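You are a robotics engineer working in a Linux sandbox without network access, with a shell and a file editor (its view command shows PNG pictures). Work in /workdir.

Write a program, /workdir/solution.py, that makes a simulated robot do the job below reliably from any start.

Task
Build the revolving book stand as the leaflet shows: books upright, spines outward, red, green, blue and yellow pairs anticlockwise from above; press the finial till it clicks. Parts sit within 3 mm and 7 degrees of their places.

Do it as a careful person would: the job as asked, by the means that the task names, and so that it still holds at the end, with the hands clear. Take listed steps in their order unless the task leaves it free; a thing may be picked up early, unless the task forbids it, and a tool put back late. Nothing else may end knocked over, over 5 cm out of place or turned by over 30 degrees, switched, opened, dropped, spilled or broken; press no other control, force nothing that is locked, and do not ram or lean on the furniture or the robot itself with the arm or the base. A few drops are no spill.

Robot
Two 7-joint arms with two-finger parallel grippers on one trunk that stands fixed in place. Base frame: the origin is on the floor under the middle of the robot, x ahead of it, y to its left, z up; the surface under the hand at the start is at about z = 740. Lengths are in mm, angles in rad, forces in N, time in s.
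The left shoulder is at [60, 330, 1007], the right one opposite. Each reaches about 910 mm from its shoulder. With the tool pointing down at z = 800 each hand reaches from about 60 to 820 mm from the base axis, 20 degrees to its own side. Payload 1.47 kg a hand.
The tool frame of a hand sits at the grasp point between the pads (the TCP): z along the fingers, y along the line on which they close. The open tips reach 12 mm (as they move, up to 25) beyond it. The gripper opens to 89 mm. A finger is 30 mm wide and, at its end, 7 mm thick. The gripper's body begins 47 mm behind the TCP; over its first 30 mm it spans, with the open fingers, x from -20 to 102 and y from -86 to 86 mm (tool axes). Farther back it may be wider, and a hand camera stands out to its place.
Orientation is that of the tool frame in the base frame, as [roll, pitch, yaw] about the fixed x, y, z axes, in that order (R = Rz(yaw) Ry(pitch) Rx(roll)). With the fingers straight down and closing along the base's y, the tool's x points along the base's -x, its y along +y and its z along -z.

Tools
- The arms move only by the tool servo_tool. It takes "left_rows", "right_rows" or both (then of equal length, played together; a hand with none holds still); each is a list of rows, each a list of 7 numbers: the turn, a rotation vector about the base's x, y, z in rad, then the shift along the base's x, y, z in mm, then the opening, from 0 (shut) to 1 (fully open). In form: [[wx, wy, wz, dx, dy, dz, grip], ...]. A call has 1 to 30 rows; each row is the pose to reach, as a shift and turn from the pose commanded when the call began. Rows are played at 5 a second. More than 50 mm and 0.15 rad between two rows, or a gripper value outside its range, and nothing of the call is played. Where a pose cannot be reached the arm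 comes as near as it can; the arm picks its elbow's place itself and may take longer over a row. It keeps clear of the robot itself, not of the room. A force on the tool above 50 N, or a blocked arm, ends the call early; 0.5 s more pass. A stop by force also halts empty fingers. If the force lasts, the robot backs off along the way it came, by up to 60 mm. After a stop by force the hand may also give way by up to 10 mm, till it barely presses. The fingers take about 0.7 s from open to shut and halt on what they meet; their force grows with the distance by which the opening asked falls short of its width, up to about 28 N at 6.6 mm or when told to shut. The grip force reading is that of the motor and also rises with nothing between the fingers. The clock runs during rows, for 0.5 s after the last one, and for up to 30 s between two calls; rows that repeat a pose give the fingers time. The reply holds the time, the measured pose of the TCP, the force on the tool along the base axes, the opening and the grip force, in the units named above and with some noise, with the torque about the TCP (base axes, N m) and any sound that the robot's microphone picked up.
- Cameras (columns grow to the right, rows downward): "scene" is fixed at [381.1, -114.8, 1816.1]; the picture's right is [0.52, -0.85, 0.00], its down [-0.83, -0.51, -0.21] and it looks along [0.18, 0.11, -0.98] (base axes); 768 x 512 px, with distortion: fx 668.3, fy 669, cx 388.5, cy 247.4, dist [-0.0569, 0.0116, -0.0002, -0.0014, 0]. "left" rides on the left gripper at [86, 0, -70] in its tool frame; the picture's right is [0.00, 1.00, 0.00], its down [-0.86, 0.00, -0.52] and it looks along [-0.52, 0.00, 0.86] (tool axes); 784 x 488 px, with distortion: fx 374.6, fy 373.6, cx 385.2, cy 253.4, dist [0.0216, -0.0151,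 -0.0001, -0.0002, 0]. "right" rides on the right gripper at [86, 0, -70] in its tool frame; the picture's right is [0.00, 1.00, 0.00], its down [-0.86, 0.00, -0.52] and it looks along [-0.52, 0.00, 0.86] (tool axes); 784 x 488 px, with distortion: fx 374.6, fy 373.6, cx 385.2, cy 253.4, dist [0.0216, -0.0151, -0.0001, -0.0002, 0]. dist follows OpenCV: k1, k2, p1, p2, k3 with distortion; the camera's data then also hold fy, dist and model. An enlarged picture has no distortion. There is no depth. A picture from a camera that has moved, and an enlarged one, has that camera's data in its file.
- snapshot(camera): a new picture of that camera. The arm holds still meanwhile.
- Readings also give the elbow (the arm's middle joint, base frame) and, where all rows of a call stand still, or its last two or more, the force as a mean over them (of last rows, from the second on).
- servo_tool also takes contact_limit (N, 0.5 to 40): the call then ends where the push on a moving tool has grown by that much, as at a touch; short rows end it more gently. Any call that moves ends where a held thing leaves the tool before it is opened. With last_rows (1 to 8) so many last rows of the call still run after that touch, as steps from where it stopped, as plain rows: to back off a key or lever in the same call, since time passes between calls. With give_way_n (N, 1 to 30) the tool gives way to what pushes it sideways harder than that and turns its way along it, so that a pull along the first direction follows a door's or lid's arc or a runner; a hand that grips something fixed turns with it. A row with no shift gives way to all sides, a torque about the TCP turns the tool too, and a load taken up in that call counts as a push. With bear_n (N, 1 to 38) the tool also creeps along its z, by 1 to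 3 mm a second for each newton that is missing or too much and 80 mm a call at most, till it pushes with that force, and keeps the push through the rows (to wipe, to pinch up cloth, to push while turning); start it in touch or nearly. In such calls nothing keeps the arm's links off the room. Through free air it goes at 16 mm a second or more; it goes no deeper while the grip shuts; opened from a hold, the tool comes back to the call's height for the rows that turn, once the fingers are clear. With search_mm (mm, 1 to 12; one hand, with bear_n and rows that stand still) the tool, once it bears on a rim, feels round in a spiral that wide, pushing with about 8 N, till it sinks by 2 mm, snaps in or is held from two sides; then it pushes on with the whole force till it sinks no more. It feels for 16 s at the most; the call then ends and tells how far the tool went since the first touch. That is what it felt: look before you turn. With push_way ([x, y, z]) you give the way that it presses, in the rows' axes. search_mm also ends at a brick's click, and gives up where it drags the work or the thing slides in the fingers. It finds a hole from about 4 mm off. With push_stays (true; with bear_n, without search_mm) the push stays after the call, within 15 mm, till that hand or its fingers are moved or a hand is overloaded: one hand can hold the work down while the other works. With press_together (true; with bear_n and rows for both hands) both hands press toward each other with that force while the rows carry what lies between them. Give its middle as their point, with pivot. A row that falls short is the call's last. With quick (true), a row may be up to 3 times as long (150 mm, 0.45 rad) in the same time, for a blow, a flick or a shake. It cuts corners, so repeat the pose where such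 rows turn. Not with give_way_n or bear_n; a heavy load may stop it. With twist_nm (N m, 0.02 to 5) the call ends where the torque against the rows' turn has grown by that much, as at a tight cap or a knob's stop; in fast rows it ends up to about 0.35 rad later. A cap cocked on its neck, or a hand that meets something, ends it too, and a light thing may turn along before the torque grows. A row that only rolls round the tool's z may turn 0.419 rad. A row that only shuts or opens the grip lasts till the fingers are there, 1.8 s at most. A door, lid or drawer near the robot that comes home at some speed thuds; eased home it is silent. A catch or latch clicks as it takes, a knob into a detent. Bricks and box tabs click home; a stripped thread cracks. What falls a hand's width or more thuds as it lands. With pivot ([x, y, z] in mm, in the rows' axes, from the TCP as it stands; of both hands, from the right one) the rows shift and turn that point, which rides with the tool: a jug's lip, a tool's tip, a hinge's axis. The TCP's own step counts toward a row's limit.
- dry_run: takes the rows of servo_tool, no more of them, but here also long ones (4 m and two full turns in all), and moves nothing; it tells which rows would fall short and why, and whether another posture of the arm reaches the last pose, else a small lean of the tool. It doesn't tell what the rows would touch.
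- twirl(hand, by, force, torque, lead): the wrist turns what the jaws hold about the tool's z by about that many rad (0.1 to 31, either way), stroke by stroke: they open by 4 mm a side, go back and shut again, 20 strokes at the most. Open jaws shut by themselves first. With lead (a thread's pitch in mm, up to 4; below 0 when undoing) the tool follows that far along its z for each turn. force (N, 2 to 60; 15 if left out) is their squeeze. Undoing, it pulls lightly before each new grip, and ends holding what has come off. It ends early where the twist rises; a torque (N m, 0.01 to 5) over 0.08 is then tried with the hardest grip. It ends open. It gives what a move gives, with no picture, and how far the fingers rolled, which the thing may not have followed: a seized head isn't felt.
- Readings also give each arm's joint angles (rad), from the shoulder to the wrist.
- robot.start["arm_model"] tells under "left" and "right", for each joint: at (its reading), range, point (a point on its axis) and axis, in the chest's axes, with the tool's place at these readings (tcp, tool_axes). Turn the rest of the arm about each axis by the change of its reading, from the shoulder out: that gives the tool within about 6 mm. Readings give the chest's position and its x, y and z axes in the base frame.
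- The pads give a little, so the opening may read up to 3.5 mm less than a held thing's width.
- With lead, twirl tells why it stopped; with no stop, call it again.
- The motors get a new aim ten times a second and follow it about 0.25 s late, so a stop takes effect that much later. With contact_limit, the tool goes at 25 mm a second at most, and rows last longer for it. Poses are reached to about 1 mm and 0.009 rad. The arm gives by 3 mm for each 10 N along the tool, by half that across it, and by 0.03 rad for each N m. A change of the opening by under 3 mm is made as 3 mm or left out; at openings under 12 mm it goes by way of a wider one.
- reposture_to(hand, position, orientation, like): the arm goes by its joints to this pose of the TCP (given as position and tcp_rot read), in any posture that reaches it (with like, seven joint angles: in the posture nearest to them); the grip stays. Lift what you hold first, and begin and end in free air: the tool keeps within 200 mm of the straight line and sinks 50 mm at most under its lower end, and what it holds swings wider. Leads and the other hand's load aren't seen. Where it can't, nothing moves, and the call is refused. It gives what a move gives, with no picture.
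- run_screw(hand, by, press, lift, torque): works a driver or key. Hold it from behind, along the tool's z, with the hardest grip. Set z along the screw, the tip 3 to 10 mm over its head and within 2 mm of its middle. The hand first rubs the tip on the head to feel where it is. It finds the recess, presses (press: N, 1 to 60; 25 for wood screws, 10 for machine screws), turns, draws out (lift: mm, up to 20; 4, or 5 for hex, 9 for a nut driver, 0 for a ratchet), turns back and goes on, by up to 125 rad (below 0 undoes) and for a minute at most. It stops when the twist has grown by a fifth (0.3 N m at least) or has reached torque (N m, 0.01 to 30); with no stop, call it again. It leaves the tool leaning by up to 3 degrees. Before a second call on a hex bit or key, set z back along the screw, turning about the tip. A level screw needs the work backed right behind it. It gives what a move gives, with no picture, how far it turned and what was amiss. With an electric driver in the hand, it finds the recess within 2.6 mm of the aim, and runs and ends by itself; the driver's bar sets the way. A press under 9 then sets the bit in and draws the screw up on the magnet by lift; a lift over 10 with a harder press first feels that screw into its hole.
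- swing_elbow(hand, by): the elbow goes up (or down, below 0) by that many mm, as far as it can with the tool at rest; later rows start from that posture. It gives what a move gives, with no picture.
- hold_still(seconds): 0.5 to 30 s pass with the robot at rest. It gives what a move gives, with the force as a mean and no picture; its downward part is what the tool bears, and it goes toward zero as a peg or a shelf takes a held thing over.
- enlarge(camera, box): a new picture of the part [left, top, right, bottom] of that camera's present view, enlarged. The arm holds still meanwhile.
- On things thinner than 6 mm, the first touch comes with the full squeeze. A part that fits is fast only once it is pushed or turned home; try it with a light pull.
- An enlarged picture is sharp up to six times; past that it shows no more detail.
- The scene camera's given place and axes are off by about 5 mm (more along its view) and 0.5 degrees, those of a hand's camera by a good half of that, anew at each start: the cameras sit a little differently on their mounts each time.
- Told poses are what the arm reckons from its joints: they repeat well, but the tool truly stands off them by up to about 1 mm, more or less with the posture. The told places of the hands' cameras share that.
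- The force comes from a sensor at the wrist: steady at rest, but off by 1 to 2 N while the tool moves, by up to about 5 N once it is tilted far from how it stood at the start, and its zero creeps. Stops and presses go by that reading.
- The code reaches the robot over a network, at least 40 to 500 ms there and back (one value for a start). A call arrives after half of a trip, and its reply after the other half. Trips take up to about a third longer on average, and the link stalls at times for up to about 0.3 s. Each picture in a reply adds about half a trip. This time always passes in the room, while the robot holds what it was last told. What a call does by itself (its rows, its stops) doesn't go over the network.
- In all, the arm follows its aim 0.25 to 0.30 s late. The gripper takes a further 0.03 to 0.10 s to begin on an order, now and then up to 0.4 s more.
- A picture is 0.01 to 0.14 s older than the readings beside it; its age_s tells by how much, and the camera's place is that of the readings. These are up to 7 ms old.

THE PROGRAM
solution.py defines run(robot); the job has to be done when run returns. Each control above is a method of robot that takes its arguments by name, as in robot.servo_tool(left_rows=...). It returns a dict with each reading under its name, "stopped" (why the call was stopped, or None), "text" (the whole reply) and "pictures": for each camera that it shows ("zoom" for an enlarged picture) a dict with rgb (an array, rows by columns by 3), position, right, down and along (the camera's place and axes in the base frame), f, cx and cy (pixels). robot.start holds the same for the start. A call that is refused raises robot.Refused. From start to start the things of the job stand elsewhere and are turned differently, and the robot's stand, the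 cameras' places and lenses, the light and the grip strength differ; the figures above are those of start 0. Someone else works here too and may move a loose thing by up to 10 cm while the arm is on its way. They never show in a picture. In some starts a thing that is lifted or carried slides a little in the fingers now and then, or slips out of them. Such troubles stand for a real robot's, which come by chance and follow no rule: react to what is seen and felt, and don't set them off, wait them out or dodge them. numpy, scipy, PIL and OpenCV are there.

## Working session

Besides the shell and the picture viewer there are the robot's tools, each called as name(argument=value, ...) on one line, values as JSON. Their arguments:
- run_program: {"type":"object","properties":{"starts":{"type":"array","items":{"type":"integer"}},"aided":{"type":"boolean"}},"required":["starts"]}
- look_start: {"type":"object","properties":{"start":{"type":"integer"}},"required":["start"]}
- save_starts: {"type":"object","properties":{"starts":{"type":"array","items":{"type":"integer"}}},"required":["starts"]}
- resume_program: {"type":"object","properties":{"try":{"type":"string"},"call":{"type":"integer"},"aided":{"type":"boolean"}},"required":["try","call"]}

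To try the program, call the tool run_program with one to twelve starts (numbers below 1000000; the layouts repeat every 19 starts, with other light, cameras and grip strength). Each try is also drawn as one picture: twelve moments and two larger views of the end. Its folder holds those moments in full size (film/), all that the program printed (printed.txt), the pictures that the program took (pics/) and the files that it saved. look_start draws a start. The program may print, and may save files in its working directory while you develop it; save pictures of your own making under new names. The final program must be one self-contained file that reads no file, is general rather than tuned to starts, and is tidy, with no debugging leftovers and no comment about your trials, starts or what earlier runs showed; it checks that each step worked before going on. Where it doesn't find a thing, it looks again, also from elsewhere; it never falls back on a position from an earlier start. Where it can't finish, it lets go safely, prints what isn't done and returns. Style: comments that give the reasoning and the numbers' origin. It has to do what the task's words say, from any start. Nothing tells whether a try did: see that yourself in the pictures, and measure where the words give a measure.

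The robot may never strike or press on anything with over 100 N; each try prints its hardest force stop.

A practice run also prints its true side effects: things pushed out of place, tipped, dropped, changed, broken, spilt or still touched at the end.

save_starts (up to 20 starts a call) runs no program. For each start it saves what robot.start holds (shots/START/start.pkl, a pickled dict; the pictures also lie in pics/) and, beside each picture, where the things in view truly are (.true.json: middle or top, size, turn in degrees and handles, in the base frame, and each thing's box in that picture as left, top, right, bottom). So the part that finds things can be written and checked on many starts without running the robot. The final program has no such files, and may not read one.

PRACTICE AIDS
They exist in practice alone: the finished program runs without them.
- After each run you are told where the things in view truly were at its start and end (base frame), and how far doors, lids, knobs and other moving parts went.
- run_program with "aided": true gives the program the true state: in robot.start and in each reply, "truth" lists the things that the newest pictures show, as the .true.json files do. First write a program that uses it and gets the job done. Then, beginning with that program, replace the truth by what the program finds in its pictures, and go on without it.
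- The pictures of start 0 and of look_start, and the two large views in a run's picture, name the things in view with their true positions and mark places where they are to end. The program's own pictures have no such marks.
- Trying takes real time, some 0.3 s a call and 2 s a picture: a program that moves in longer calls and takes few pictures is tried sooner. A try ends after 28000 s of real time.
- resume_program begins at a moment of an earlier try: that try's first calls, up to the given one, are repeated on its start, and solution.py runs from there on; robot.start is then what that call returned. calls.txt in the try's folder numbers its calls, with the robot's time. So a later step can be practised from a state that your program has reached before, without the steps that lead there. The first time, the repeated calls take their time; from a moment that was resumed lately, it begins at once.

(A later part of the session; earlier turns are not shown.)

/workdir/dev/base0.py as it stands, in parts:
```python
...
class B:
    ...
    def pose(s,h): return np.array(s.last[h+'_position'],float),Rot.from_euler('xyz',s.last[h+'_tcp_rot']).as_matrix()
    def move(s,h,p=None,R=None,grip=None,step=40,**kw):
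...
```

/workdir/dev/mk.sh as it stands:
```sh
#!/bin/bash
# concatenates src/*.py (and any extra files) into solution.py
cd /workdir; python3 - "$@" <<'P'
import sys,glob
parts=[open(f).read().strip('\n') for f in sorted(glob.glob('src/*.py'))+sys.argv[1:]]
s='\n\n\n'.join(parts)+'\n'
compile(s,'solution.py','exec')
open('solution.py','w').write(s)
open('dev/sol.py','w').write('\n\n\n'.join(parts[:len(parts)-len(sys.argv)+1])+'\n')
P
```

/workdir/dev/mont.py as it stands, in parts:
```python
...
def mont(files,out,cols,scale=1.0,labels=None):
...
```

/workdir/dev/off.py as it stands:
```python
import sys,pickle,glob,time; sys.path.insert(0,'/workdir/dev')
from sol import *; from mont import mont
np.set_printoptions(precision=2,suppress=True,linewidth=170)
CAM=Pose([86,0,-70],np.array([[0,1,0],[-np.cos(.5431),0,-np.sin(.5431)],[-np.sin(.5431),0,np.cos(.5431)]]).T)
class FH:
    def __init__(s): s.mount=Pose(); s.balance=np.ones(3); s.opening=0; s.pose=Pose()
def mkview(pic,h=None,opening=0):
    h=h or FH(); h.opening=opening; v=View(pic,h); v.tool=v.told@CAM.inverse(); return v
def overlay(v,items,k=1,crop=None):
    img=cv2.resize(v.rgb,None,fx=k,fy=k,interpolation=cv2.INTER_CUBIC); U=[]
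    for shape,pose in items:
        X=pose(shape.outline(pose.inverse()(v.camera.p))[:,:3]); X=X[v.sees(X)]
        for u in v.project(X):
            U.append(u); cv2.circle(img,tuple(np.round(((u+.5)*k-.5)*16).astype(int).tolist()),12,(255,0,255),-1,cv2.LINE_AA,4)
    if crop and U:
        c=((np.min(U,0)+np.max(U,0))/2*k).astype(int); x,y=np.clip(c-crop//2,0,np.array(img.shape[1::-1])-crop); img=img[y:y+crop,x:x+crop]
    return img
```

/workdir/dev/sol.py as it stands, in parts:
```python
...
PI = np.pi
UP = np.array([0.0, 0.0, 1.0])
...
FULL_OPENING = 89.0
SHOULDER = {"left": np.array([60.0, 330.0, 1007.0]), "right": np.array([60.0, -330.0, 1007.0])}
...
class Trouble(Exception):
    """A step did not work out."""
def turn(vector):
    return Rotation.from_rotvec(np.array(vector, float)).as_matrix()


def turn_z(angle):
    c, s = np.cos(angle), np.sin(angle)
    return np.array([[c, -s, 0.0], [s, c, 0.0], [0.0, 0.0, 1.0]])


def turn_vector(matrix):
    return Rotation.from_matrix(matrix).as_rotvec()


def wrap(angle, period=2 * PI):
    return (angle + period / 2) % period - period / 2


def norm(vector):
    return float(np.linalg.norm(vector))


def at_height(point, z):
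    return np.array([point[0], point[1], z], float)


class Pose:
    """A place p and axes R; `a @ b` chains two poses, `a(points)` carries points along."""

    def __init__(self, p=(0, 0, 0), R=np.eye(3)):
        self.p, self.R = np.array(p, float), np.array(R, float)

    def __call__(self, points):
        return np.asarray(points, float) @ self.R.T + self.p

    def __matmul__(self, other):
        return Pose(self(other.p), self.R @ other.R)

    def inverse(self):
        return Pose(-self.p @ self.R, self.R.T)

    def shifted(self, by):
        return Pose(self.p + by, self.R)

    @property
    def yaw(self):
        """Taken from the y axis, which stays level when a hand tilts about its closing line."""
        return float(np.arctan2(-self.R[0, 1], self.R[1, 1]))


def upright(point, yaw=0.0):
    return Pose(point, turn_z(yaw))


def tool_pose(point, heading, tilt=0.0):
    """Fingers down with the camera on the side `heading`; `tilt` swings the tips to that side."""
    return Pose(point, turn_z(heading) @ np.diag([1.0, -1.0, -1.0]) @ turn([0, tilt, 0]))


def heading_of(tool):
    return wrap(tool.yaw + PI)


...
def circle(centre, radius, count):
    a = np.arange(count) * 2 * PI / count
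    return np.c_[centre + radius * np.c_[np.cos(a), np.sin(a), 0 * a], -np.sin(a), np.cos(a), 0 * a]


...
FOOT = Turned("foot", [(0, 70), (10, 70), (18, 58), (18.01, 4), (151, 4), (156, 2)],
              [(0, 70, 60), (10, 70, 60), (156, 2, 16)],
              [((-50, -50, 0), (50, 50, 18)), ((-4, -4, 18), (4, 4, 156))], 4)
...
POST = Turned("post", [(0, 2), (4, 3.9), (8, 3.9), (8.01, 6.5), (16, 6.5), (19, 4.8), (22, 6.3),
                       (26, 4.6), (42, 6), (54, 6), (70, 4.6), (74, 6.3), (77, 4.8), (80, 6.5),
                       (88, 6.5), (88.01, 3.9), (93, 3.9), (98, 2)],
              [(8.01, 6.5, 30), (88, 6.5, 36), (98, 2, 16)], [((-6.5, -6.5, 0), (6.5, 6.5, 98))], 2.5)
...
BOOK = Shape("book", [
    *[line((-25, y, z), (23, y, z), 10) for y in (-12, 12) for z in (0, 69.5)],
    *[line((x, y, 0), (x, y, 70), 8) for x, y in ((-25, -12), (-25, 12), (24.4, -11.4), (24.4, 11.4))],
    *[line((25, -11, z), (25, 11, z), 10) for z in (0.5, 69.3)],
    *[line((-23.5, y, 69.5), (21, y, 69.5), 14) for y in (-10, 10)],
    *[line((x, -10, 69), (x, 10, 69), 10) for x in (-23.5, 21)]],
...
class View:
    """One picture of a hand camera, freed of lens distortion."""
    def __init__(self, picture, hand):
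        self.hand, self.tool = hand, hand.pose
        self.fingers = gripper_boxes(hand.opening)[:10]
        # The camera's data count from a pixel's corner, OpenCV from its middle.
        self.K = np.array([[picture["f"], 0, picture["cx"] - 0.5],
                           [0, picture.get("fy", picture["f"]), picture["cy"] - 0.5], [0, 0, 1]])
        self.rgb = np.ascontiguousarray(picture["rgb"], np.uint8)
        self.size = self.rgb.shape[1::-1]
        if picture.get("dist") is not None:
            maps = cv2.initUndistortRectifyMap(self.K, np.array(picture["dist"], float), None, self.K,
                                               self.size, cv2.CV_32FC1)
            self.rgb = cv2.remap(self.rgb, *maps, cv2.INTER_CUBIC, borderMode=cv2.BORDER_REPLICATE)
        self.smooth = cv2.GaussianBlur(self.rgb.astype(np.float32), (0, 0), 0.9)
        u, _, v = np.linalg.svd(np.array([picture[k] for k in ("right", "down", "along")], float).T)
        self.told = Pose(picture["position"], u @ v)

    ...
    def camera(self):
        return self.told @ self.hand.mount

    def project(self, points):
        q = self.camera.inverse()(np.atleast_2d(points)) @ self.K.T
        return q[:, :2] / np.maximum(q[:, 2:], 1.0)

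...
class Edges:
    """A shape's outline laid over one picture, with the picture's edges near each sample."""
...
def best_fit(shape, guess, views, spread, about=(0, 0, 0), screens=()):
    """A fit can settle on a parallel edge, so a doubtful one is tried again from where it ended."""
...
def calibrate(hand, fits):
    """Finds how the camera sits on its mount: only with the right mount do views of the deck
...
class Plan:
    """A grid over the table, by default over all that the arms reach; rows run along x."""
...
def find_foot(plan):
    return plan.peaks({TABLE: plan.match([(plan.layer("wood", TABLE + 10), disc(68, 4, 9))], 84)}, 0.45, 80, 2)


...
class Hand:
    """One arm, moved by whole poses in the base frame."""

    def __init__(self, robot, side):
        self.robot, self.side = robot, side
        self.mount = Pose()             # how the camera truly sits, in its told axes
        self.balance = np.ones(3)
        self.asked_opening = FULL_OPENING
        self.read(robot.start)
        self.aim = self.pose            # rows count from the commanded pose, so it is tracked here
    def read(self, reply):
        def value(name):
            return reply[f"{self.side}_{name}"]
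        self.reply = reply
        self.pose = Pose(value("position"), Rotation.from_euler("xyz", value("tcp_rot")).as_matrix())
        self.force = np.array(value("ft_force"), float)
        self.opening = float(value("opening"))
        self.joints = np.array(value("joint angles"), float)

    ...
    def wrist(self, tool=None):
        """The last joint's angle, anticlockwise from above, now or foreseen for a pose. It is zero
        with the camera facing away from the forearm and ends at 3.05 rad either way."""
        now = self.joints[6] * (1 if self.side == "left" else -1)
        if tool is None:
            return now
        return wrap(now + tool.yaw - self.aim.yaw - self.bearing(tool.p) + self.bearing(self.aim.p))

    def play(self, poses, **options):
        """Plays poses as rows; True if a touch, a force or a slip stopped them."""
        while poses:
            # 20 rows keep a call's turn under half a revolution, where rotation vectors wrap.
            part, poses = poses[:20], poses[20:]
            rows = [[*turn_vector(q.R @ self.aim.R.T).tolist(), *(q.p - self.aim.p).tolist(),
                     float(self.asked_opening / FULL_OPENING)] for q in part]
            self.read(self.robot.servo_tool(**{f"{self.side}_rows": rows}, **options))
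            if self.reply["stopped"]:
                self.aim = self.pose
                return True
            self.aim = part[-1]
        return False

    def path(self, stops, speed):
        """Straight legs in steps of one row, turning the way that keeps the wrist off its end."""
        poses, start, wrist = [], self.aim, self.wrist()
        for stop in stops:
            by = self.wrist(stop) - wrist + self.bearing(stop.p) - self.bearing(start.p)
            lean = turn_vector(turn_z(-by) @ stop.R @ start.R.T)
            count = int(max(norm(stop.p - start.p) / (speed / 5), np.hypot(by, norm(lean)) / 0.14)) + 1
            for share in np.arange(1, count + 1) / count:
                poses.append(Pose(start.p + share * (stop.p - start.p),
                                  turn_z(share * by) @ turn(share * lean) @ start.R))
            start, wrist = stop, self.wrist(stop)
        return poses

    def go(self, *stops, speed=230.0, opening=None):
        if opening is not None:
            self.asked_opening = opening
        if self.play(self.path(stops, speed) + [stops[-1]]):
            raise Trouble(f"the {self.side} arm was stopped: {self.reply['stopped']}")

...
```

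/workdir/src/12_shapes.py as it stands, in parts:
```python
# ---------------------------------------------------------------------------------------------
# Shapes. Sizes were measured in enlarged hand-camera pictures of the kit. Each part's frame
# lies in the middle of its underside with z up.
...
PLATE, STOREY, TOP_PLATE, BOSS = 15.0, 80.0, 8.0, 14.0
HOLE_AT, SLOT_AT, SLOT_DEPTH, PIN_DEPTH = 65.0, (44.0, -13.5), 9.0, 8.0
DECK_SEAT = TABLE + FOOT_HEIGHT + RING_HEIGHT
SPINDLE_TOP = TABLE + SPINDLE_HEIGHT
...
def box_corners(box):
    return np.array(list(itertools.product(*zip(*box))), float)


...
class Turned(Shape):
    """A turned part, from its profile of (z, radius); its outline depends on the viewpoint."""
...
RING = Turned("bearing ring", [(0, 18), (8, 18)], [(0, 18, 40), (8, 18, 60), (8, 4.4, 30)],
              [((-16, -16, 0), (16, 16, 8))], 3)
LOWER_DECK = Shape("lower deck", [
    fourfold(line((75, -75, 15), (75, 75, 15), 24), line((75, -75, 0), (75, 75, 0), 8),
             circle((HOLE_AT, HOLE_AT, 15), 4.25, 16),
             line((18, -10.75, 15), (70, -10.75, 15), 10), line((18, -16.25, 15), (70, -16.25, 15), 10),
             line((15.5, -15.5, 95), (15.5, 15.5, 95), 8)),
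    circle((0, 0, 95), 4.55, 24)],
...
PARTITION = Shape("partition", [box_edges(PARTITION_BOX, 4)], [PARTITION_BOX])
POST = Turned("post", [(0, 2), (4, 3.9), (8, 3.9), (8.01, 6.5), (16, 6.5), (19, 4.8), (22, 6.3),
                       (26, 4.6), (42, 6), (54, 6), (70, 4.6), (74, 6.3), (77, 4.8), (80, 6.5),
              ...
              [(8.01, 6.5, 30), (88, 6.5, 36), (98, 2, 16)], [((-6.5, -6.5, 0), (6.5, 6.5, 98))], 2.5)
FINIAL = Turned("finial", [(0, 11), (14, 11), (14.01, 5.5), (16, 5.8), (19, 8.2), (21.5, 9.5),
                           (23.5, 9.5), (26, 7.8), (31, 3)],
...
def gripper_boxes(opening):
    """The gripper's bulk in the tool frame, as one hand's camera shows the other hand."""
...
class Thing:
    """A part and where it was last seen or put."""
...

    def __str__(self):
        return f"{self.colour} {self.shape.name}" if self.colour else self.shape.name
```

View /workdir/dev/a.png

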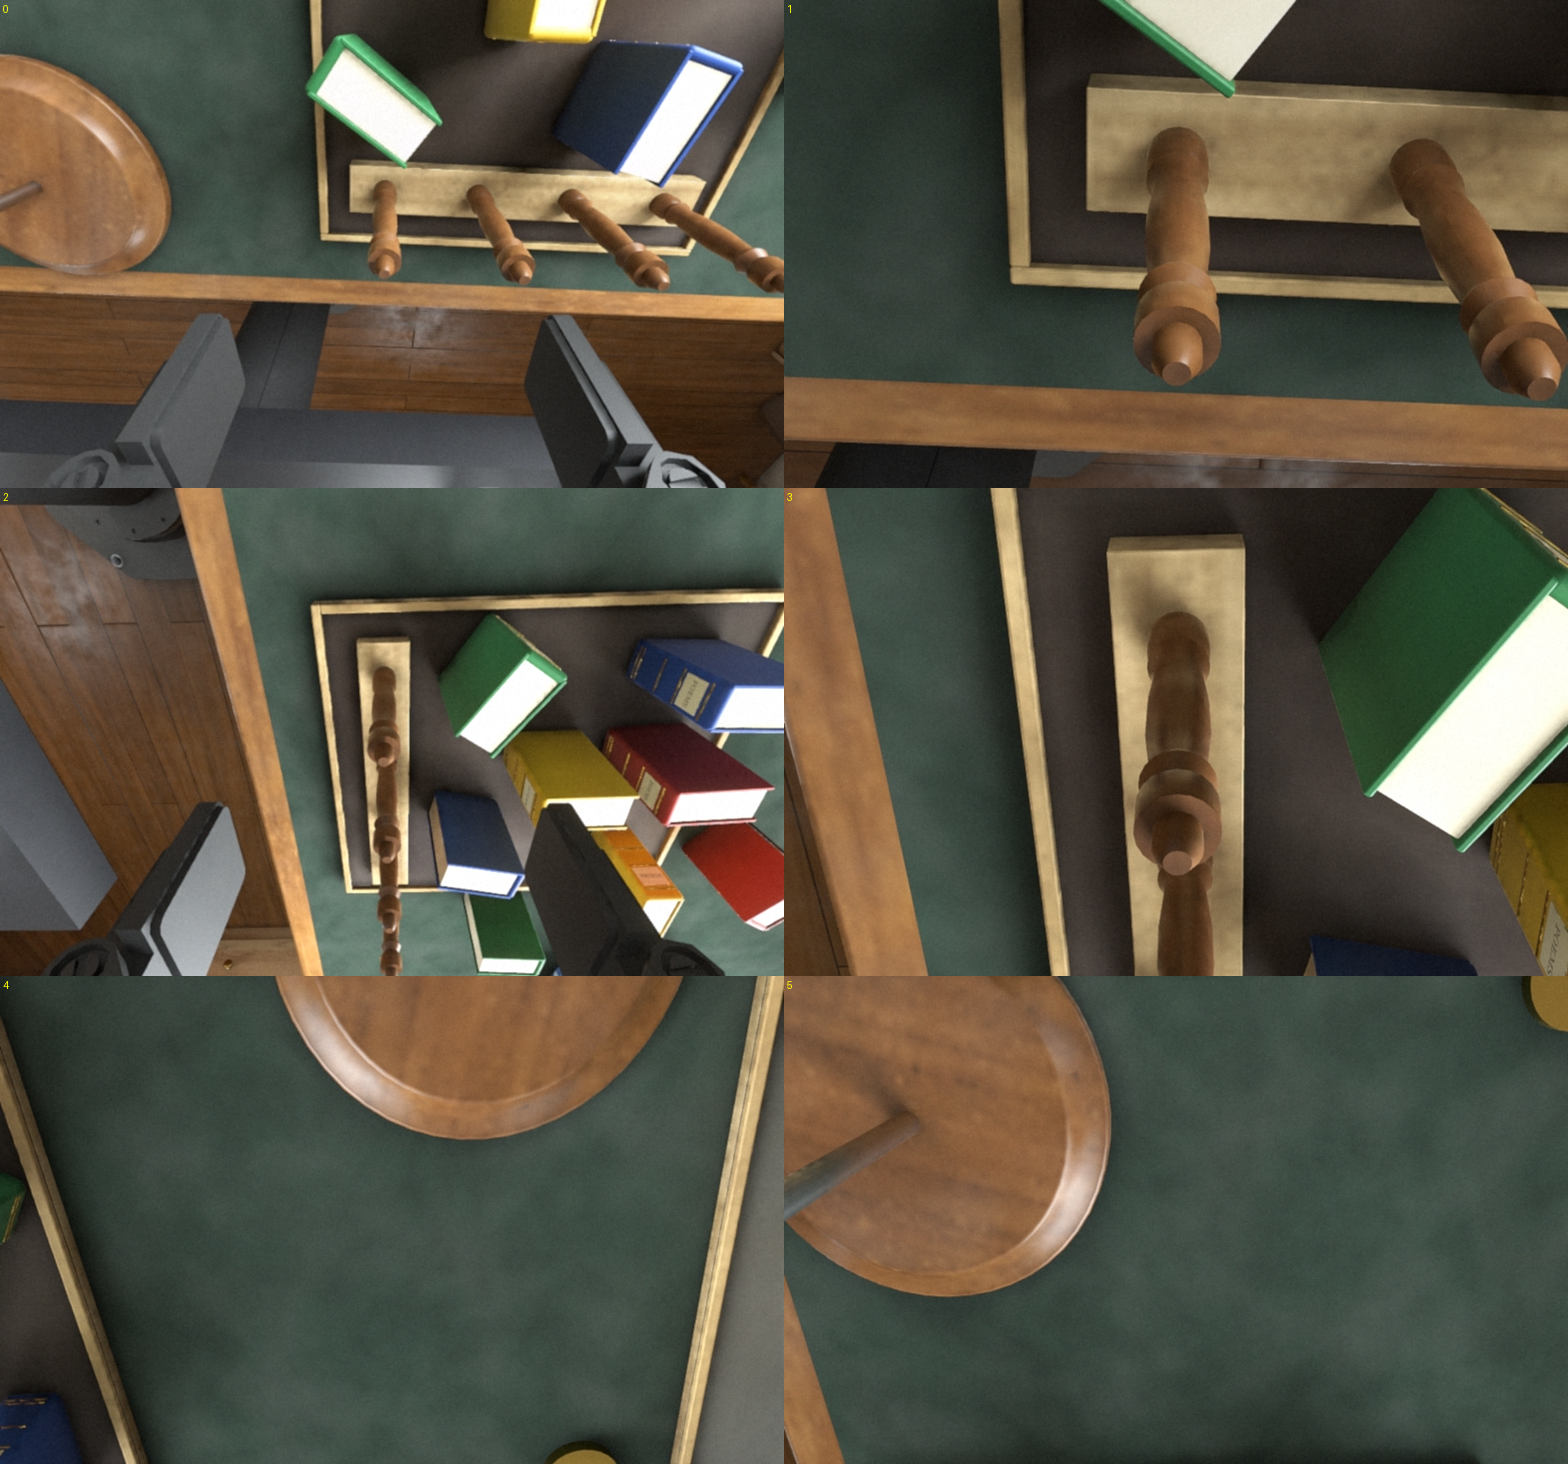

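```bash
cd /workdir/dev; cat > t_b.py <<'P'
from off import *
L=pickle.load(open('/workdir/runs/004_start0/log.pkl','rb'))
M=pickle.load(open('/workdir/runs/005_start8/log.pkl','rb'))
h=FH(); out=[]
for i,shape,g,k in ((19,BOOK,upright([537,-184,748],np.radians(55)),4),(22,BOOK,upright([537,-184,748],np.radians(55)),3.5),(25,BOOK,upright([537,-184,748],np.radians(55)),4),(21,POST,upright([480,-191,750]),1.8),(27,POST,upright([480,-191,750]),1.4),(26,POST,upright([480,-191,750]),1.05)):
    v=mkview(L[i]['pic'],h,89)
    f=best_fit(shape,g,[v],[4,4,3,.005,.005,.04*(shape is BOOK)]); print(i,f.pose.p,f.support)
    out.append(overlay(v,[(shape,f.pose)],k,500))
for i in (21,23,25):
    v=mkview(M[i]['pic'],h,89); g=find_foot(Plan([v]))[0]
    f=best_fit(FOOT,g,[v],[4,4,3,.005,.005,0]); print(i,f.pose.p,f.support)
    out.append(overlay(v,[(FOOT,f.pose)],1.7,500))
mont(out,'/workdir/dev/a.png',3,1)
P
python3 t_b.py
```

```text
19 [ 538.56 -184.68  745.99] 0.8846153846153846
22 [ 537.75 -181.95  746.22] 0.7622950819672131
25 [ 535.9  -184.25  745.14] 0.7232142857142857
21 [ 484.63 -191.04  757.03] 0.7545454545454545
27 [ 474.62 -190.47  754.92] 0.7155172413793104
26 [ 470.62 -190.23  758.32] 0.6617647058823529
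21 [ 610.83 -103.69  738.69] 0.86875
23 [ 612.85 -103.07  738.69] 0.968944099378882
25 [ 612.7  -102.45  739.08] 0.93125
```

View /workdir/dev/a.png

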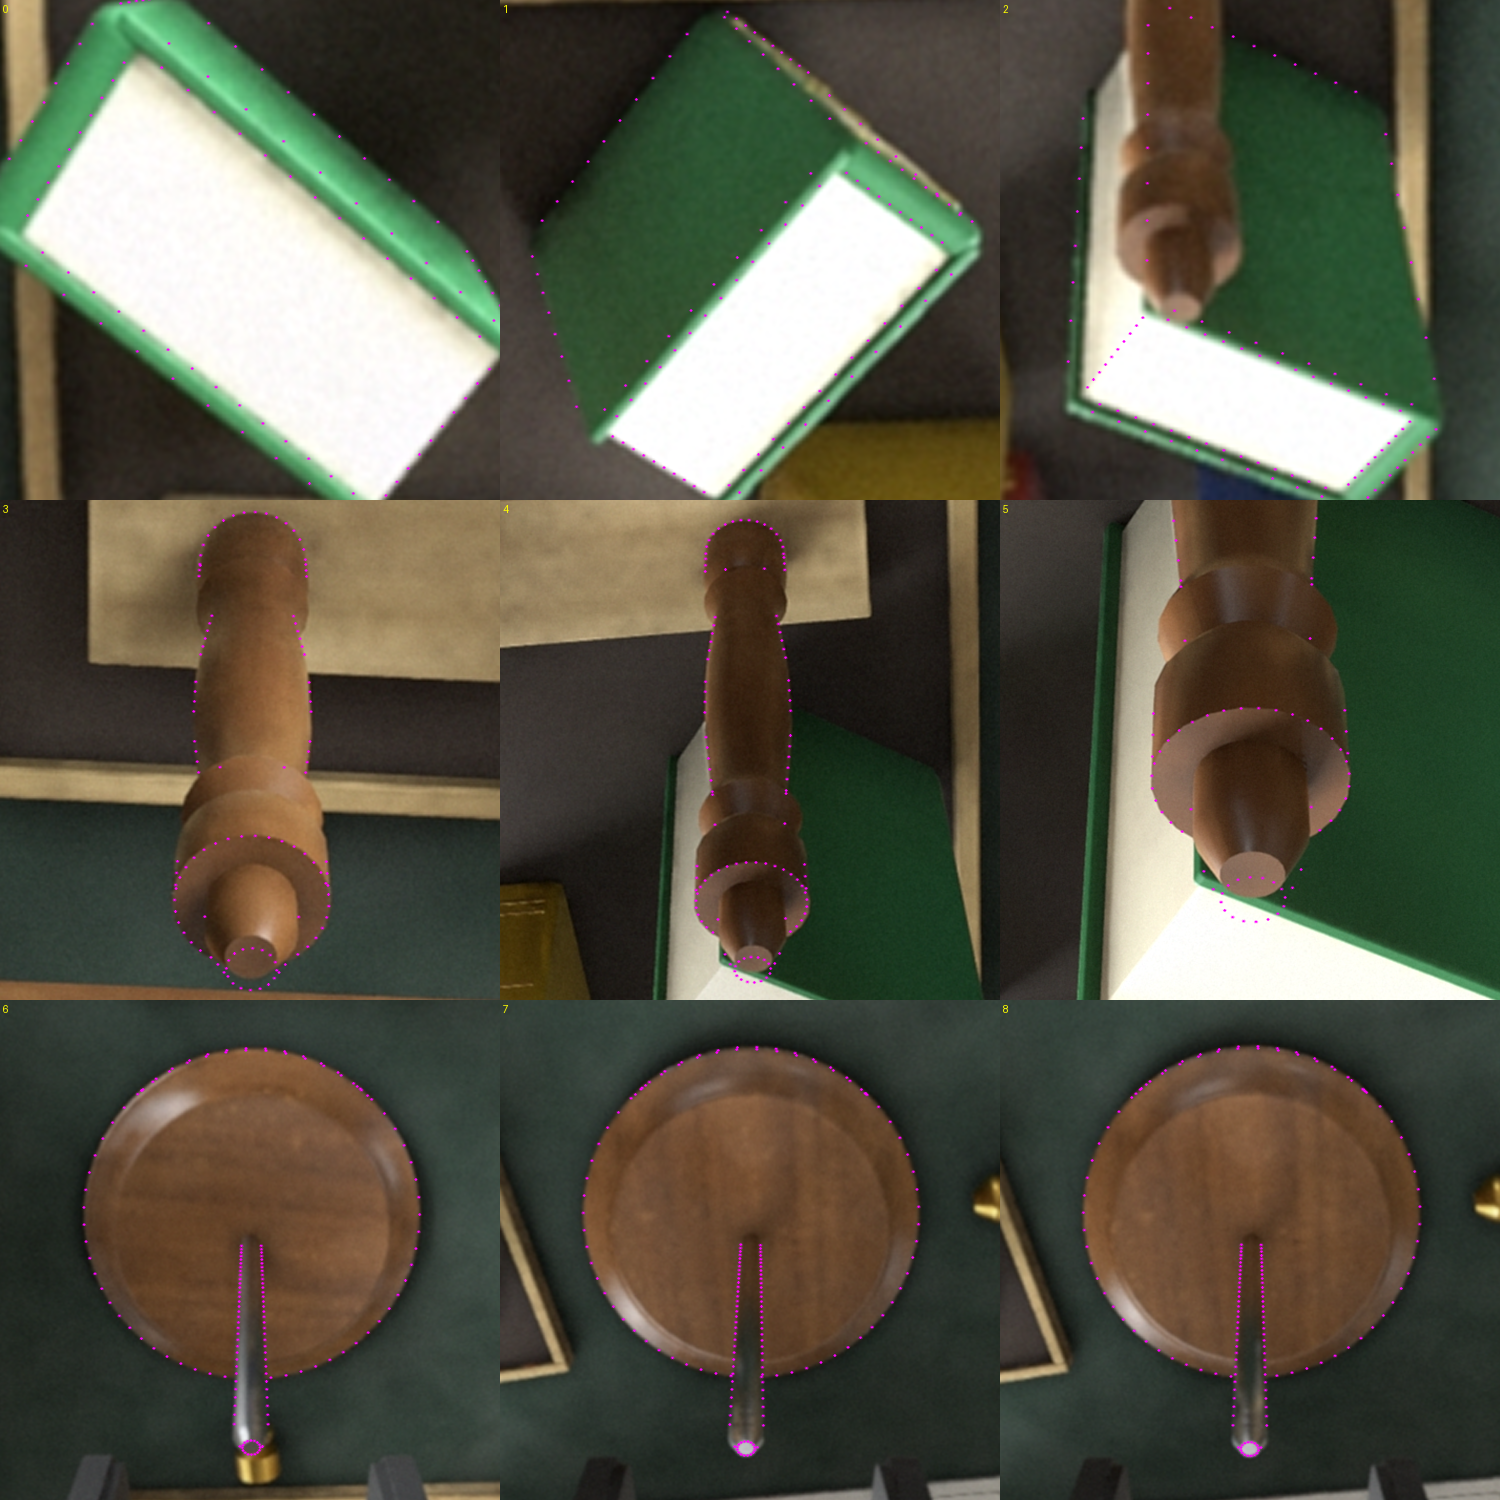

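```bash
cd /workdir/dev; cat >> off.py <<'P'
def score(samples,pose,views,sig=0.2):
    """mean edge strength near samples (callable eye->samples)"""
    tot=[]
    for v in views:
        class S: outline=staticmethod(samples)
        e=Edges(S,pose,v,np.zeros(6),np.zeros(3),())
        w=np.hypot(.6,sig*v.K[0,0]/norm(pose.p-v.camera.p))
        if len(e.points): tot.append((e.strengths/(1+(e.offsets/w)**2)).max(1))
    return np.concatenate(tot).mean()
P
cat > t_b.py <<'P'
from off import *
from scipy.optimize import minimize
L=pickle.load(open('/workdir/runs/004_start0/log.pkl','rb'))
h=FH(); out=[]
V={i:mkview(L[i]['pic'],h,89) for i in range(10,28)}
fits=[best_fit(BOOK,upright([537,-184,748],np.radians(55)),[V[i]],[4,4,3,.005,.005,.04]) for i in (19,22,25)]
d,m=calibrate(h,fits); print(d.p,np.degrees(d.yaw),m,h.mount.p,np.degrees(turn_vector(h.mount.R)))
for name,z,r,idx in (('tip',98,2,(20,23,26)),('shoulder',89,6.8,(20,23,26)),('low',9,6.8,(21,24,27))):
    best=None
    for k in range(6):
        def f(x):
            def smp(eye):
                c=circle((x[0],x[1],x[2]),x[3],40)
                return c[(c[:,:2]-x[:2])@eye[:2]>0] if name=='low' else c
            return -score(smp,upright([480,-191,750]),[V[i] for i in idx])
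        x0=np.array([0,0,z,r])+np.random.normal(size=4)*[.5,.5,.8,.1]
        o=minimize(f,x0,method='Nelder-Mead',options=dict(initial_simplex=x0+np.vstack([np.zeros(4),np.eye(4)*.5]),maxfev=200))
        if best is None or o.fun<best.fun: best=o
    print(name,best.x,best.fun)
P
python3 t_b.py
```

```text
[ 536.5  -182.96  748.  ] 56.018453911640144 0.3824195422834988 [-1.33  2.72 -0.78] [-0.01  0.33 -1.09]
tip [-0.14  0.31 99.61  2.22] -0.5570485587142545
shoulder [-0.21  0.39 91.1   6.94] -0.46173581104692
low [-0.22  0.33  9.3   6.61] -0.6573967926432308
```

```bash
cd /workdir; python3 - <<'P'
s=open('src/12_shapes.py').read()
a=s.index('POST = Turned'); b=s.index('FINIAL = ')
s=s[:a]+'''POST = Turned("post", [(0, 2), (4, 3.9), (9, 3.9), (9.01, 6.6), (17, 6.6), (19, 4.8), (22, 6.3),
                       (26, 4.6), (42, 6.1), (54, 6.1), (70, 4.7), (75, 6.3), (79, 4.8), (81, 6.6),
                       (89, 6.6), (89.01, 3.9), (94, 3.9), (98, 2)],
              [(9.01, 6.6, 30), (89, 6.6, 36), (98, 2.1, 16)], [((-6.5, -6.5, 0), (6.5, 6.5, 98))], 2.5)
'''+s[b:]
s=s.replace('(44.0, -13.5), 9.0, 8.0','(44.0, -13.5), 9.0, 9.0')
s=s.replace('''    def __str__(self):''','''    @property
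    def cloud(self):
        return self.pose(self.shape.cloud)

    def __str__(self):''')
open('src/12_shapes.py','w').write(s)
P
cat > src/20_hand.py <<'P'
# ---------------------------------------------------------------------------------------------
# One arm with its gripper and camera.
# ---------------------------------------------------------------------------------------------

# Fingertips and loads cross the table at this height, which clears the finished stand.
CROSSING = SPINDLE_TOP + 25


class Hand:
    """One arm, moved by whole poses in the base frame."""

    def __init__(self, robot, side):
        self.robot, self.side, self.sign = robot, side, 1 if side == "left" else -1
        self.mount = Pose()             # how the camera truly sits, in its told axes
        self.balance = np.ones(3)
        self.thing = self.held = None   # the load, and its pose in the tool frame
        self.asked_opening = FULL_OPENING
        self.read(robot.start)
        self.aim = self.pose            # rows count from the commanded pose, so it is tracked here
        self.wide = View(robot.start["pictures"][side], self)

    def read(self, reply):
        def value(name):
            return reply[f"{self.side}_{name}"]
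        self.reply = reply
        self.pose = Pose(value("position"), Rotation.from_euler("xyz", value("tcp_rot")).as_matrix())
        self.force = np.array(value("ft_force"), float)
        self.opening = float(value("opening"))
        self.joints = np.array(value("joint angles"), float)
        if self.thing:
            self.thing.pose = self.pose @ self.held

    def look(self, points=None):
        """A new picture, enlarged round the given points if there are any."""
        if points is not None:
            pixels = self.wide.project((self.wide.tool @ self.pose.inverse())(points))
            size = np.array(self.wide.size, float)
            low, high = np.clip(pixels.min(0) - 25, 0, size), np.clip(pixels.max(0) + 25, 0, size)
            half = size / 2 * max(((high - low) / size).max(), 1 / 6)
            if half[0] < 0.45 * size[0]:
                middle = np.clip((low + high) / 2, half, size - half)
                box = np.r_[middle - half, middle + half].tolist()
                return View(self.robot.enlarge(camera=self.side, box=box)["pictures"]["zoom"], self)
        return View(self.robot.snapshot(camera=self.side)["pictures"][self.side], self)

    def bearing(self, point):
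        d = point - SHOULDER[self.side]
        return np.arctan2(d[1], d[0])

    def spare_reach(self, tool):
        """By the arm's model the wrist lies 247 mm behind the TCP and 76 mm toward the shoulder,
        and at most 649 mm from it."""
        along, way = tool.R[:, 2], tool.p - 247 * tool.R[:, 2] - SHOULDER[self.side]
        return 649 - np.hypot(way @ along, norm(np.cross(way, along)) - 76)

    def within_reach(self, tool):
        for _ in range(3):
            tool = tool.shifted(turn_z(self.bearing(tool.p))[:, 0] * min(self.spare_reach(tool) - 6, 0))
        return tool

    def wrist(self, tool=None):
        """The last joint's angle, anticlockwise from above, now or foreseen for a pose. It is zero
        with the camera facing away from the forearm and ends at 3.05 rad either way."""
        now = self.joints[6] * self.sign
        if tool is None:
            return now
        return wrap(now + tool.yaw - self.aim.yaw - self.bearing(tool.p) + self.bearing(self.aim.p))

    def play(self, poses, **options):
        """Plays poses as rows; True if a touch, a force or a slip stopped them."""
        while poses:
            # 20 rows keep a call's turn under half a revolution, where rotation vectors wrap.
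            part, poses = poses[:20], poses[20:]
            rows = [[*turn_vector(q.R @ self.aim.R.T).tolist(), *(q.p - self.aim.p).tolist(),
                     float(self.asked_opening / FULL_OPENING)] for q in part]
            self.read(self.robot.servo_tool(**{f"{self.side}_rows": rows}, **options))
            if self.reply["stopped"]:
                self.aim = self.pose
                return True
            self.aim = self.pose if "bear_n" in options else part[-1]
        return False

    def path(self, stops, speed):
        """Straight legs in steps of one row, turning the way that keeps the wrist off its end."""
        poses, start, wrist = [], self.aim, self.wrist()
        for stop in stops:
            by = self.wrist(stop) - wrist + self.bearing(stop.p) - self.bearing(start.p)
            lean = turn_vector(turn_z(-by) @ stop.R @ start.R.T)
            count = int(max(norm(stop.p - start.p) / (speed / 5), np.hypot(by, norm(lean)) / 0.14)) + 1
            for share in np.arange(1, count + 1) / count:
                poses.append(self.within_reach(Pose(start.p + share * (stop.p - start.p),
                                                    turn_z(share * by) @ turn(share * lean) @ start.R)))
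            start, wrist = stop, self.wrist(stop)
        return poses

    def go(self, *stops, speed=220.0, opening=None):
        """Moves through free air."""
        if opening is not None:
            self.asked_opening = opening
        poses = self.path(stops, speed)
        if self.play(poses + poses[-1:]):
            raise Trouble(f"the {self.side} arm was stopped: {self.reply['stopped']}")
        if norm(self.pose.p - self.aim.p) > 4 or norm(turn_vector(self.pose.R @ self.aim.R.T)) > 0.04:
            self.aim = self.pose
            raise Trouble(f"the {self.side} arm fell short of its aim")

    def feel(self, tool, speed, limit):
        """Moves until the push has grown by `limit`; True if it did."""
        return self.play(self.path([tool], speed), contact_limit=limit)

    def set_opening(self, opening):
        self.asked_opening = opening
        self.play([self.aim])

    def lifted(self, tool):
        """The pose raised till fingers, camera and load are above everything."""
        points = [box_corners(box) for box in gripper_boxes(18)]
        if self.thing:
            points.append(self.held(self.thing.shape.cloud))
        return tool.shifted(UP * max(CROSSING - tool(np.vstack(points))[:, 2].min(), 0))

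    def travel(self, tool, opening=None):
        """Up, across and down. The arm's spare joint creeps, and is set right on the way."""
        if self.lifted(self.aim).p[2] > self.aim.p[2] + 1:
            self.go(self.lifted(self.aim))
        if max(abs(self.joints[[2, 4]])) > 0.9 and self.aim.R[2, 2] < -0.99:
            self.straighten(self.aim)
        above = self.lifted(tool)
        self.go(above, above, tool, opening=opening)

    def straighten(self, tool):
        """Goes by the joints to a pose, with the elbow upright over the arm."""
        bearing = self.bearing(tool.p)
        like = [-self.sign * bearing, 0.0, 0.0, 2.0, 0.0, 1.0, self.sign * wrap(heading_of(tool) - bearing)]
        try:
            self.read(self.robot.reposture_to(
                hand=self.side, position=tool.p.tolist(), like=[float(a) for a in like],
                orientation=Rotation.from_matrix(tool.R).as_euler("xyz").tolist()))
            self.aim = self.pose if self.reply["stopped"] else tool
        except self.robot.Refused:
            self.go(tool)

    def holding_at(self, goal):
        """The tool's pose that puts the load at `goal`."""
        return goal @ self.held.inverse()

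    def settle(self, goal, within=(0.3, 0.3)):
        """Brings the load's underside to `goal` by the readings, which are finer than a move."""
        self.go(self.holding_at(goal), speed=120)
        for _ in range(8):
            miss = goal.p - self.thing.pose.p
            if (abs(miss @ goal.R)[:2] < within).all():
                break
            self.play([self.aim.shifted(0.7 * miss)])
P
cat > dev/harness.py <<'P'
import pickle as _pk, time as _time, os as _os, traceback as _tb
np.set_printoptions(precision=2,suppress=True,linewidth=200)
_LOG=[]; _VIEWS=[]; _CROPS=[]; _N=[0]; _T=[0.0]; _TRUTH=[None]; _FITS=[]
def log(*a):
    _LOG.append('%d %.0f '%(_N[0],_T[0])+' '.join(('%.2f'%x if isinstance(x,float) else str(x)) for x in a))
    open('log.txt','a').write(_LOG[-1]+'\n')
def ps(p): return '%s yaw %.2f lean %s'%(p.p,np.degrees(p.yaw),np.degrees(np.arcsin(np.clip(p.R[:2,2],-1,1))))
class _Spy:
    def __init__(s,r): s.r=r; s.start=r.start; s.Refused=r.Refused
    def __getattr__(s,n):
        f=getattr(s.r,n)
        def g(**k):
            _N[0]+=1
            try: r=f(**k)
            except Exception as e: log('REFUSED',n,e); raise
            _T[0]=r.get('clock',_T[0])
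            if r.get('truth'): _TRUTH[0]=r['truth']
            if n in('servo_tool','reposture_to'):
                side=k.get('hand') or ('left' if 'left_rows' in k else 'right'); rows=k.get(side+'_rows',[[0]*7])
                opt={a:b for a,b in k.items() if a in('contact_limit','bear_n','search_mm','give_way_n')}
                ex={a:b for a,b in r.items() if not(a.startswith(('left','right','chest')) or a in('clock','text','pictures','truth')) and b}
                log('  .',side[0],n[:3],len(rows),np.round(rows[-1][3:6],1),*opt.items(),'->',r[side+'_position'],'F',r[side+'_ft_force'],'o',r[side+'_opening'],'j357',np.array(r[side+'_joint angles'])[[2,4,6]],ex or '')
            return r
        return g
_vi=View.__init__
def _vinit(s,pic,hand):
    _vi(s,pic,hand); s.n=len(_VIEWS)
    _VIEWS.append(dict(side=hand.side,call=_N[0],jpg=cv2.imencode('.jpg',np.ascontiguousarray(pic['rgb'],np.uint8),[1,98,cv2.IMWRITE_JPEG_SAMPLING_FACTOR,cv2.IMWRITE_JPEG_SAMPLING_FACTOR_444])[1],pic={k:v for k,v in pic.items() if k!='rgb'},tool=(hand.pose.p,hand.pose.R),opening=hand.opening,truth=_TRUTH[0]))
View.__init__=_vinit
_bf=best_fit
def best_fit(shape,guess,views,spread,about=(0,0,0),screens=()):
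    f=_bf(shape,guess,views,spread,about,screens)
    log('fit#%d'%len(_FITS),shape.name,[getattr(v,'n',-1) for v in views],'s=%.2f'%f.support,ps(f.pose),'step',f.step[:3],np.degrees(f.step[3:]))
    _FITS.append(dict(shape=shape.name,guess=(guess.p,guess.R),pose=(f.pose.p,f.pose.R),views=[getattr(v,'n',-1) for v in views],spread=spread,about=about,support=f.support,screens=[(t.shape.name,t.pose.p,t.pose.R) for t in screens]))
    return f
_print=print
def print(*a): log('PRINT',*a); _print(*a)
def _dump(hands):
    _pk.dump(dict(views=_VIEWS,fits=_FITS,mount={h.side:(h.mount.p,h.mount.R) for h in hands},balance={h.side:h.balance for h in hands}),open('dump.pkl','wb'))
P
cat > dev/exp1.py <<'P'
def run(robot):
    robot=_Spy(robot)
    L,R=Hand(robot,'left'),Hand(robot,'right')
    try: _exp(robot,L,R)
    except Exception: print(_tb.format_exc()[-800:])
    _dump([L,R])
def _exp(robot,L,R):
    R.straighten(tool_pose([330,-480,1050],0))
    L.straighten(tool_pose([450,290,1050],0))
    deck=Thing(LOWER_DECK,upright([668,306,748],np.radians(-3)))
    fits=[]
    for hd,off,z in ((-2.2,(0,0),920),(-0.7,(0,0),920),(0,(-110,40),950),(0.8,(0,0),920),(2.3,(0,0),920)):
        L.go(tool_pose(at_height(deck.pose.p[:2]+off,z),hd),opening=50)
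        fits.append(best_fit(LOWER_DECK,deck.pose,[L.look(deck.cloud)],[5,5,4,.01,.01,.04]))
    d,m=calibrate(L,fits); log('cal',ps(d),m,L.mount.p,np.degrees(turn_vector(L.mount.R))); deck.pose=d
    foot=Thing(FOOT,upright([565,-20,740])); ring=Thing(RING,upright([703,57,740])); part=Thing(PARTITION,upright([448,168,748],np.radians(-93)))
    for t,z,hs in ((part,905,(1.5,0,-1.6)),(foot,975,(-2.4,-0.6,1.2)),(ring,860,(1.2,-.4,-2))):
        V=[]
        for hd in hs:
            (L.go if V else L.travel)(tool_pose(at_height(t.pose.p,z),hd)); V.append(L.look(t.cloud))
            best_fit(t.shape,t.pose,V[-1:],[3,3,.01,0,0,.04*(t is part)])
        t.pose=best_fit(t.shape,t.pose,V,[3,3,2,0,0,.04*(t is part)]).pose
    # quantisation
    for ax in (0,1):
        o=[]
        for k in range(14):
            L.play([L.aim.shifted(np.eye(3)[ax]*.15)]); o.append(np.r_[L.pose([0,0,100])-L.aim([0,0,100])])
        log('quant',np.array(o).T, L.joints)
    def pick(t,hd,z,op):
        g=tool_pose(at_height(t.pose.p,z),hd)
        L.travel(g.shifted(UP*40),opening=op); L.feel(g,25,6); L.set_opening(0)
        held=L.pose.inverse()@t.pose; log('held',ps(held)); held.p[1]=0
        L.thing,L.held=t,held
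        L.go(L.lifted(L.aim)); v=[L.look(t.cloud)]; ab=held.inverse()([0,0,18])
        best_fit(t.shape,t.pose,v,[2,.5,3,.01,.05,.01],ab)
        f=best_fit(t.shape,t.pose,v,[.3,.5,.3,.005,.005,.005],ab); L.held=L.pose.inverse()@f.pose;  log('held',ps(L.held))
    ring.pose=upright(ring.pose.p,-2)
    pick(ring,-2,740+1+24.3,48)
    L.travel(L.holding_at(upright(at_height(foot.pose.p,905),-2)))
    L.settle(upright(at_height(foot.pose.p,899),-2))
    L.feel(L.aim.shifted(-UP*14),8,4); L.feel(L.aim.shifted(-UP*62),20,6); log('ring',ps(ring.pose))
    L.go(L.aim.shifted(UP*3)); L.thing=None; L.set_opening(45); log(L.reply['text'])
    L.go(L.lifted(L.aim).shifted(UP*30)); best_fit(RING,upright(at_height(foot.pose.p,758)),[L.look(foot.cloud)],[1,1,3,0,0,0])
    pick(deck,deck.pose.yaw,843-24+24.6,45)
    L.travel(L.holding_at(upright(at_height(foot.pose.p,910)+[0,110,0],0)))
    best_fit(FOOT,foot.pose,[L.look(foot.cloud)],[3,3,.01,0,0,0],screens=[deck])
    L.settle(upright(at_height(foot.pose.p,910),0),(9,9))
    L.settle(upright(at_height(foot.pose.p,899),0))
    L.feel(L.aim.shifted(-UP*14),8,4); L.feel(L.aim.shifted(-UP*115),25,10); L.feel(L.aim.shifted(-UP*8),5,4); log('deck',ps(deck.pose))
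    L.thing=None; L.set_opening(45); L.go(L.lifted(L.aim))
    for k in range(4):
        part=Thing(PARTITION,upright([448+42*k,168-2*k,748],np.radians(-93)))
        hv=tool_pose(at_height(part.pose.p,915),part.pose.yaw)
        L.travel(hv.shifted([-60,0,0]),opening=16); V=[L.look(part.cloud)]; L.go(hv.shifted(-30*UP)); V+=[L.look(part.cloud)]
        part.pose=best_fit(PARTITION,part.pose,V,[2,2,.5,0.005,0,.04]).pose
        pick(part,part.pose.yaw,837-20+24.6,16)
        loc=upright([0,0,0],(k-1)*PI/2)@upright([*SLOT_AT,PLATE])
        L.travel(L.holding_at((upright(deck.pose.p,deck.pose.yaw)@loc@Pose([6,0,0])).shifted(UP*25)))
        V=[L.look(deck.cloud)]
        deck.pose=best_fit(LOWER_DECK,deck.pose,V,[1,1,1,.005,.005,.04],screens=[part,foot]).pose
        ab=L.held.inverse()([0,0,18]); V+=[L.look(part.cloud)]
        best_fit(PARTITION,part.pose,V,[2,.5,3,.01,.05,.01],ab)
        f=best_fit(PARTITION,part.pose,V,[.3,.5,.3,.005,.005,.005],ab); L.held=L.pose.inverse()@f.pose;  log('held',ps(L.held))
        goal=deck.pose@loc; log('goal',ps(goal))
        for dy in (0,.3,-.3):
            L.settle(goal@Pose([0,dy,2]),(.2,.15)); log('rel',ps(goal.inverse()@part.pose)); L.look(goal([[30,6,0],[15,-6,5]]))
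            L.feel(L.aim.shifted(-UP*13),5,4); log('rel',ps(goal.inverse()@part.pose)); L.look(goal([[30,6,0],[15,-6,5]]))
            if part.pose.p[2]<goal.p[2]-3: break
            L.go(L.aim.shifted(UP*3))
        L.thing=None; L.set_opening(16); L.go(L.lifted(L.aim))
        V=[L.look(deck.cloud)]
        deck.pose=best_fit(LOWER_DECK,deck.pose,V,[1,1,1,.005,.005,.04],screens=[part,foot]).pose
        best_fit(PARTITION,part.pose,V,[1,1,3,.01,.02,.02])
P
dev/mk.sh dev/harness.py dev/exp1.py; python3 -c "import cv2; print(cv2.__version__, cv2.IMWRITE_JPEG_SAMPLING_FACTOR)"
```

```text
4.12.0 7
```

run_program(starts=[0], aided=true)

```text
start 0: the program ran to its end; ended at 300 s after 202 calls; force stops 0; side effects: none; picture: runs/007_start0/film.png
truly, at the start (base frame, mm): weighted foot middle [565.0, -20.0, 818.0], turned 164.0 degrees; bearing ring middle [703.0, 57.0, 744.0], turned -129.0 degrees; lower deck middle [668.0, 306.0, 795.0], turned -93.0 degrees; top deck middle [502.0, 313.0, 759.0], turned -93.0 degrees; partition middle [448.0, 168.0, 792.0], turned -93.0 degrees; turned post middle [480.0, -191.0, 799.0], turned -90.0 degrees; miniature book middle [655.0, -246.0, 783.0], turned -87.0 degrees; miniature book middle [753.0, -347.0, 775.0], turned -32.0 degrees; partition middle [490.0, 166.0, 792.0], turned -93.0 degrees; turned post middle [480.0, -247.0, 799.0], turned -90.0 degrees; miniature book middle [537.0, -184.0, 783.0], turned 145.0 degrees; miniature book middle [574.0, -415.0, 775.0], turned 85.0 degrees; partition middle [532.0, 164.0, 792.0], turned -93.0 degrees; turned post middle [480.0, -303.0, 799.0], turned -90.0 degrees; miniature book middle [537.0, -303.0, 783.0], turned 77.0 degrees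; miniature book middle [655.0, -188.0, 783.0], turned -92.0 degrees
truly, at the end (base frame, mm): weighted foot middle [565.0, -20.0, 818.0], turned 164.0 degrees; bearing ring middle [565.0, -20.0, 762.0], turned -127.0 degrees; lower deck middle [564.0, -20.0, 813.0], turned -90.0 degrees; top deck middle [501.0, 314.0, 759.0], turned -93.0 degrees; partition middle [553.0, -65.0, 816.0], turned -90.0 degrees; turned post middle [480.0, -191.0, 799.0], turned -90.0 degrees; miniature book middle [655.0, -246.0, 783.0], turned -87.0 degrees; miniature book middle [753.0, -347.0, 775.0], turned -32.0 degrees; partition middle [609.0, -34.0, 816.0], turned 0.0 degrees; turned post middle [480.0, -247.0, 799.0], turned -90.0 degrees; miniature book middle [537.0, -184.0, 783.0], turned 145.0 degrees; miniature book middle [574.0, -415.0, 775.0], turned 85.0 degrees; partition middle [578.0, 23.0, 816.0], turned 90.0 degrees; turned post middle [480.0, -303.0, 799.0], turned -90.0 degrees; miniature book middle [537.0, -303.0, 783.0], turned 77.0 degrees; miniature book middle [655.0, -188.0, 783.0], turned -92.0 degrees
```

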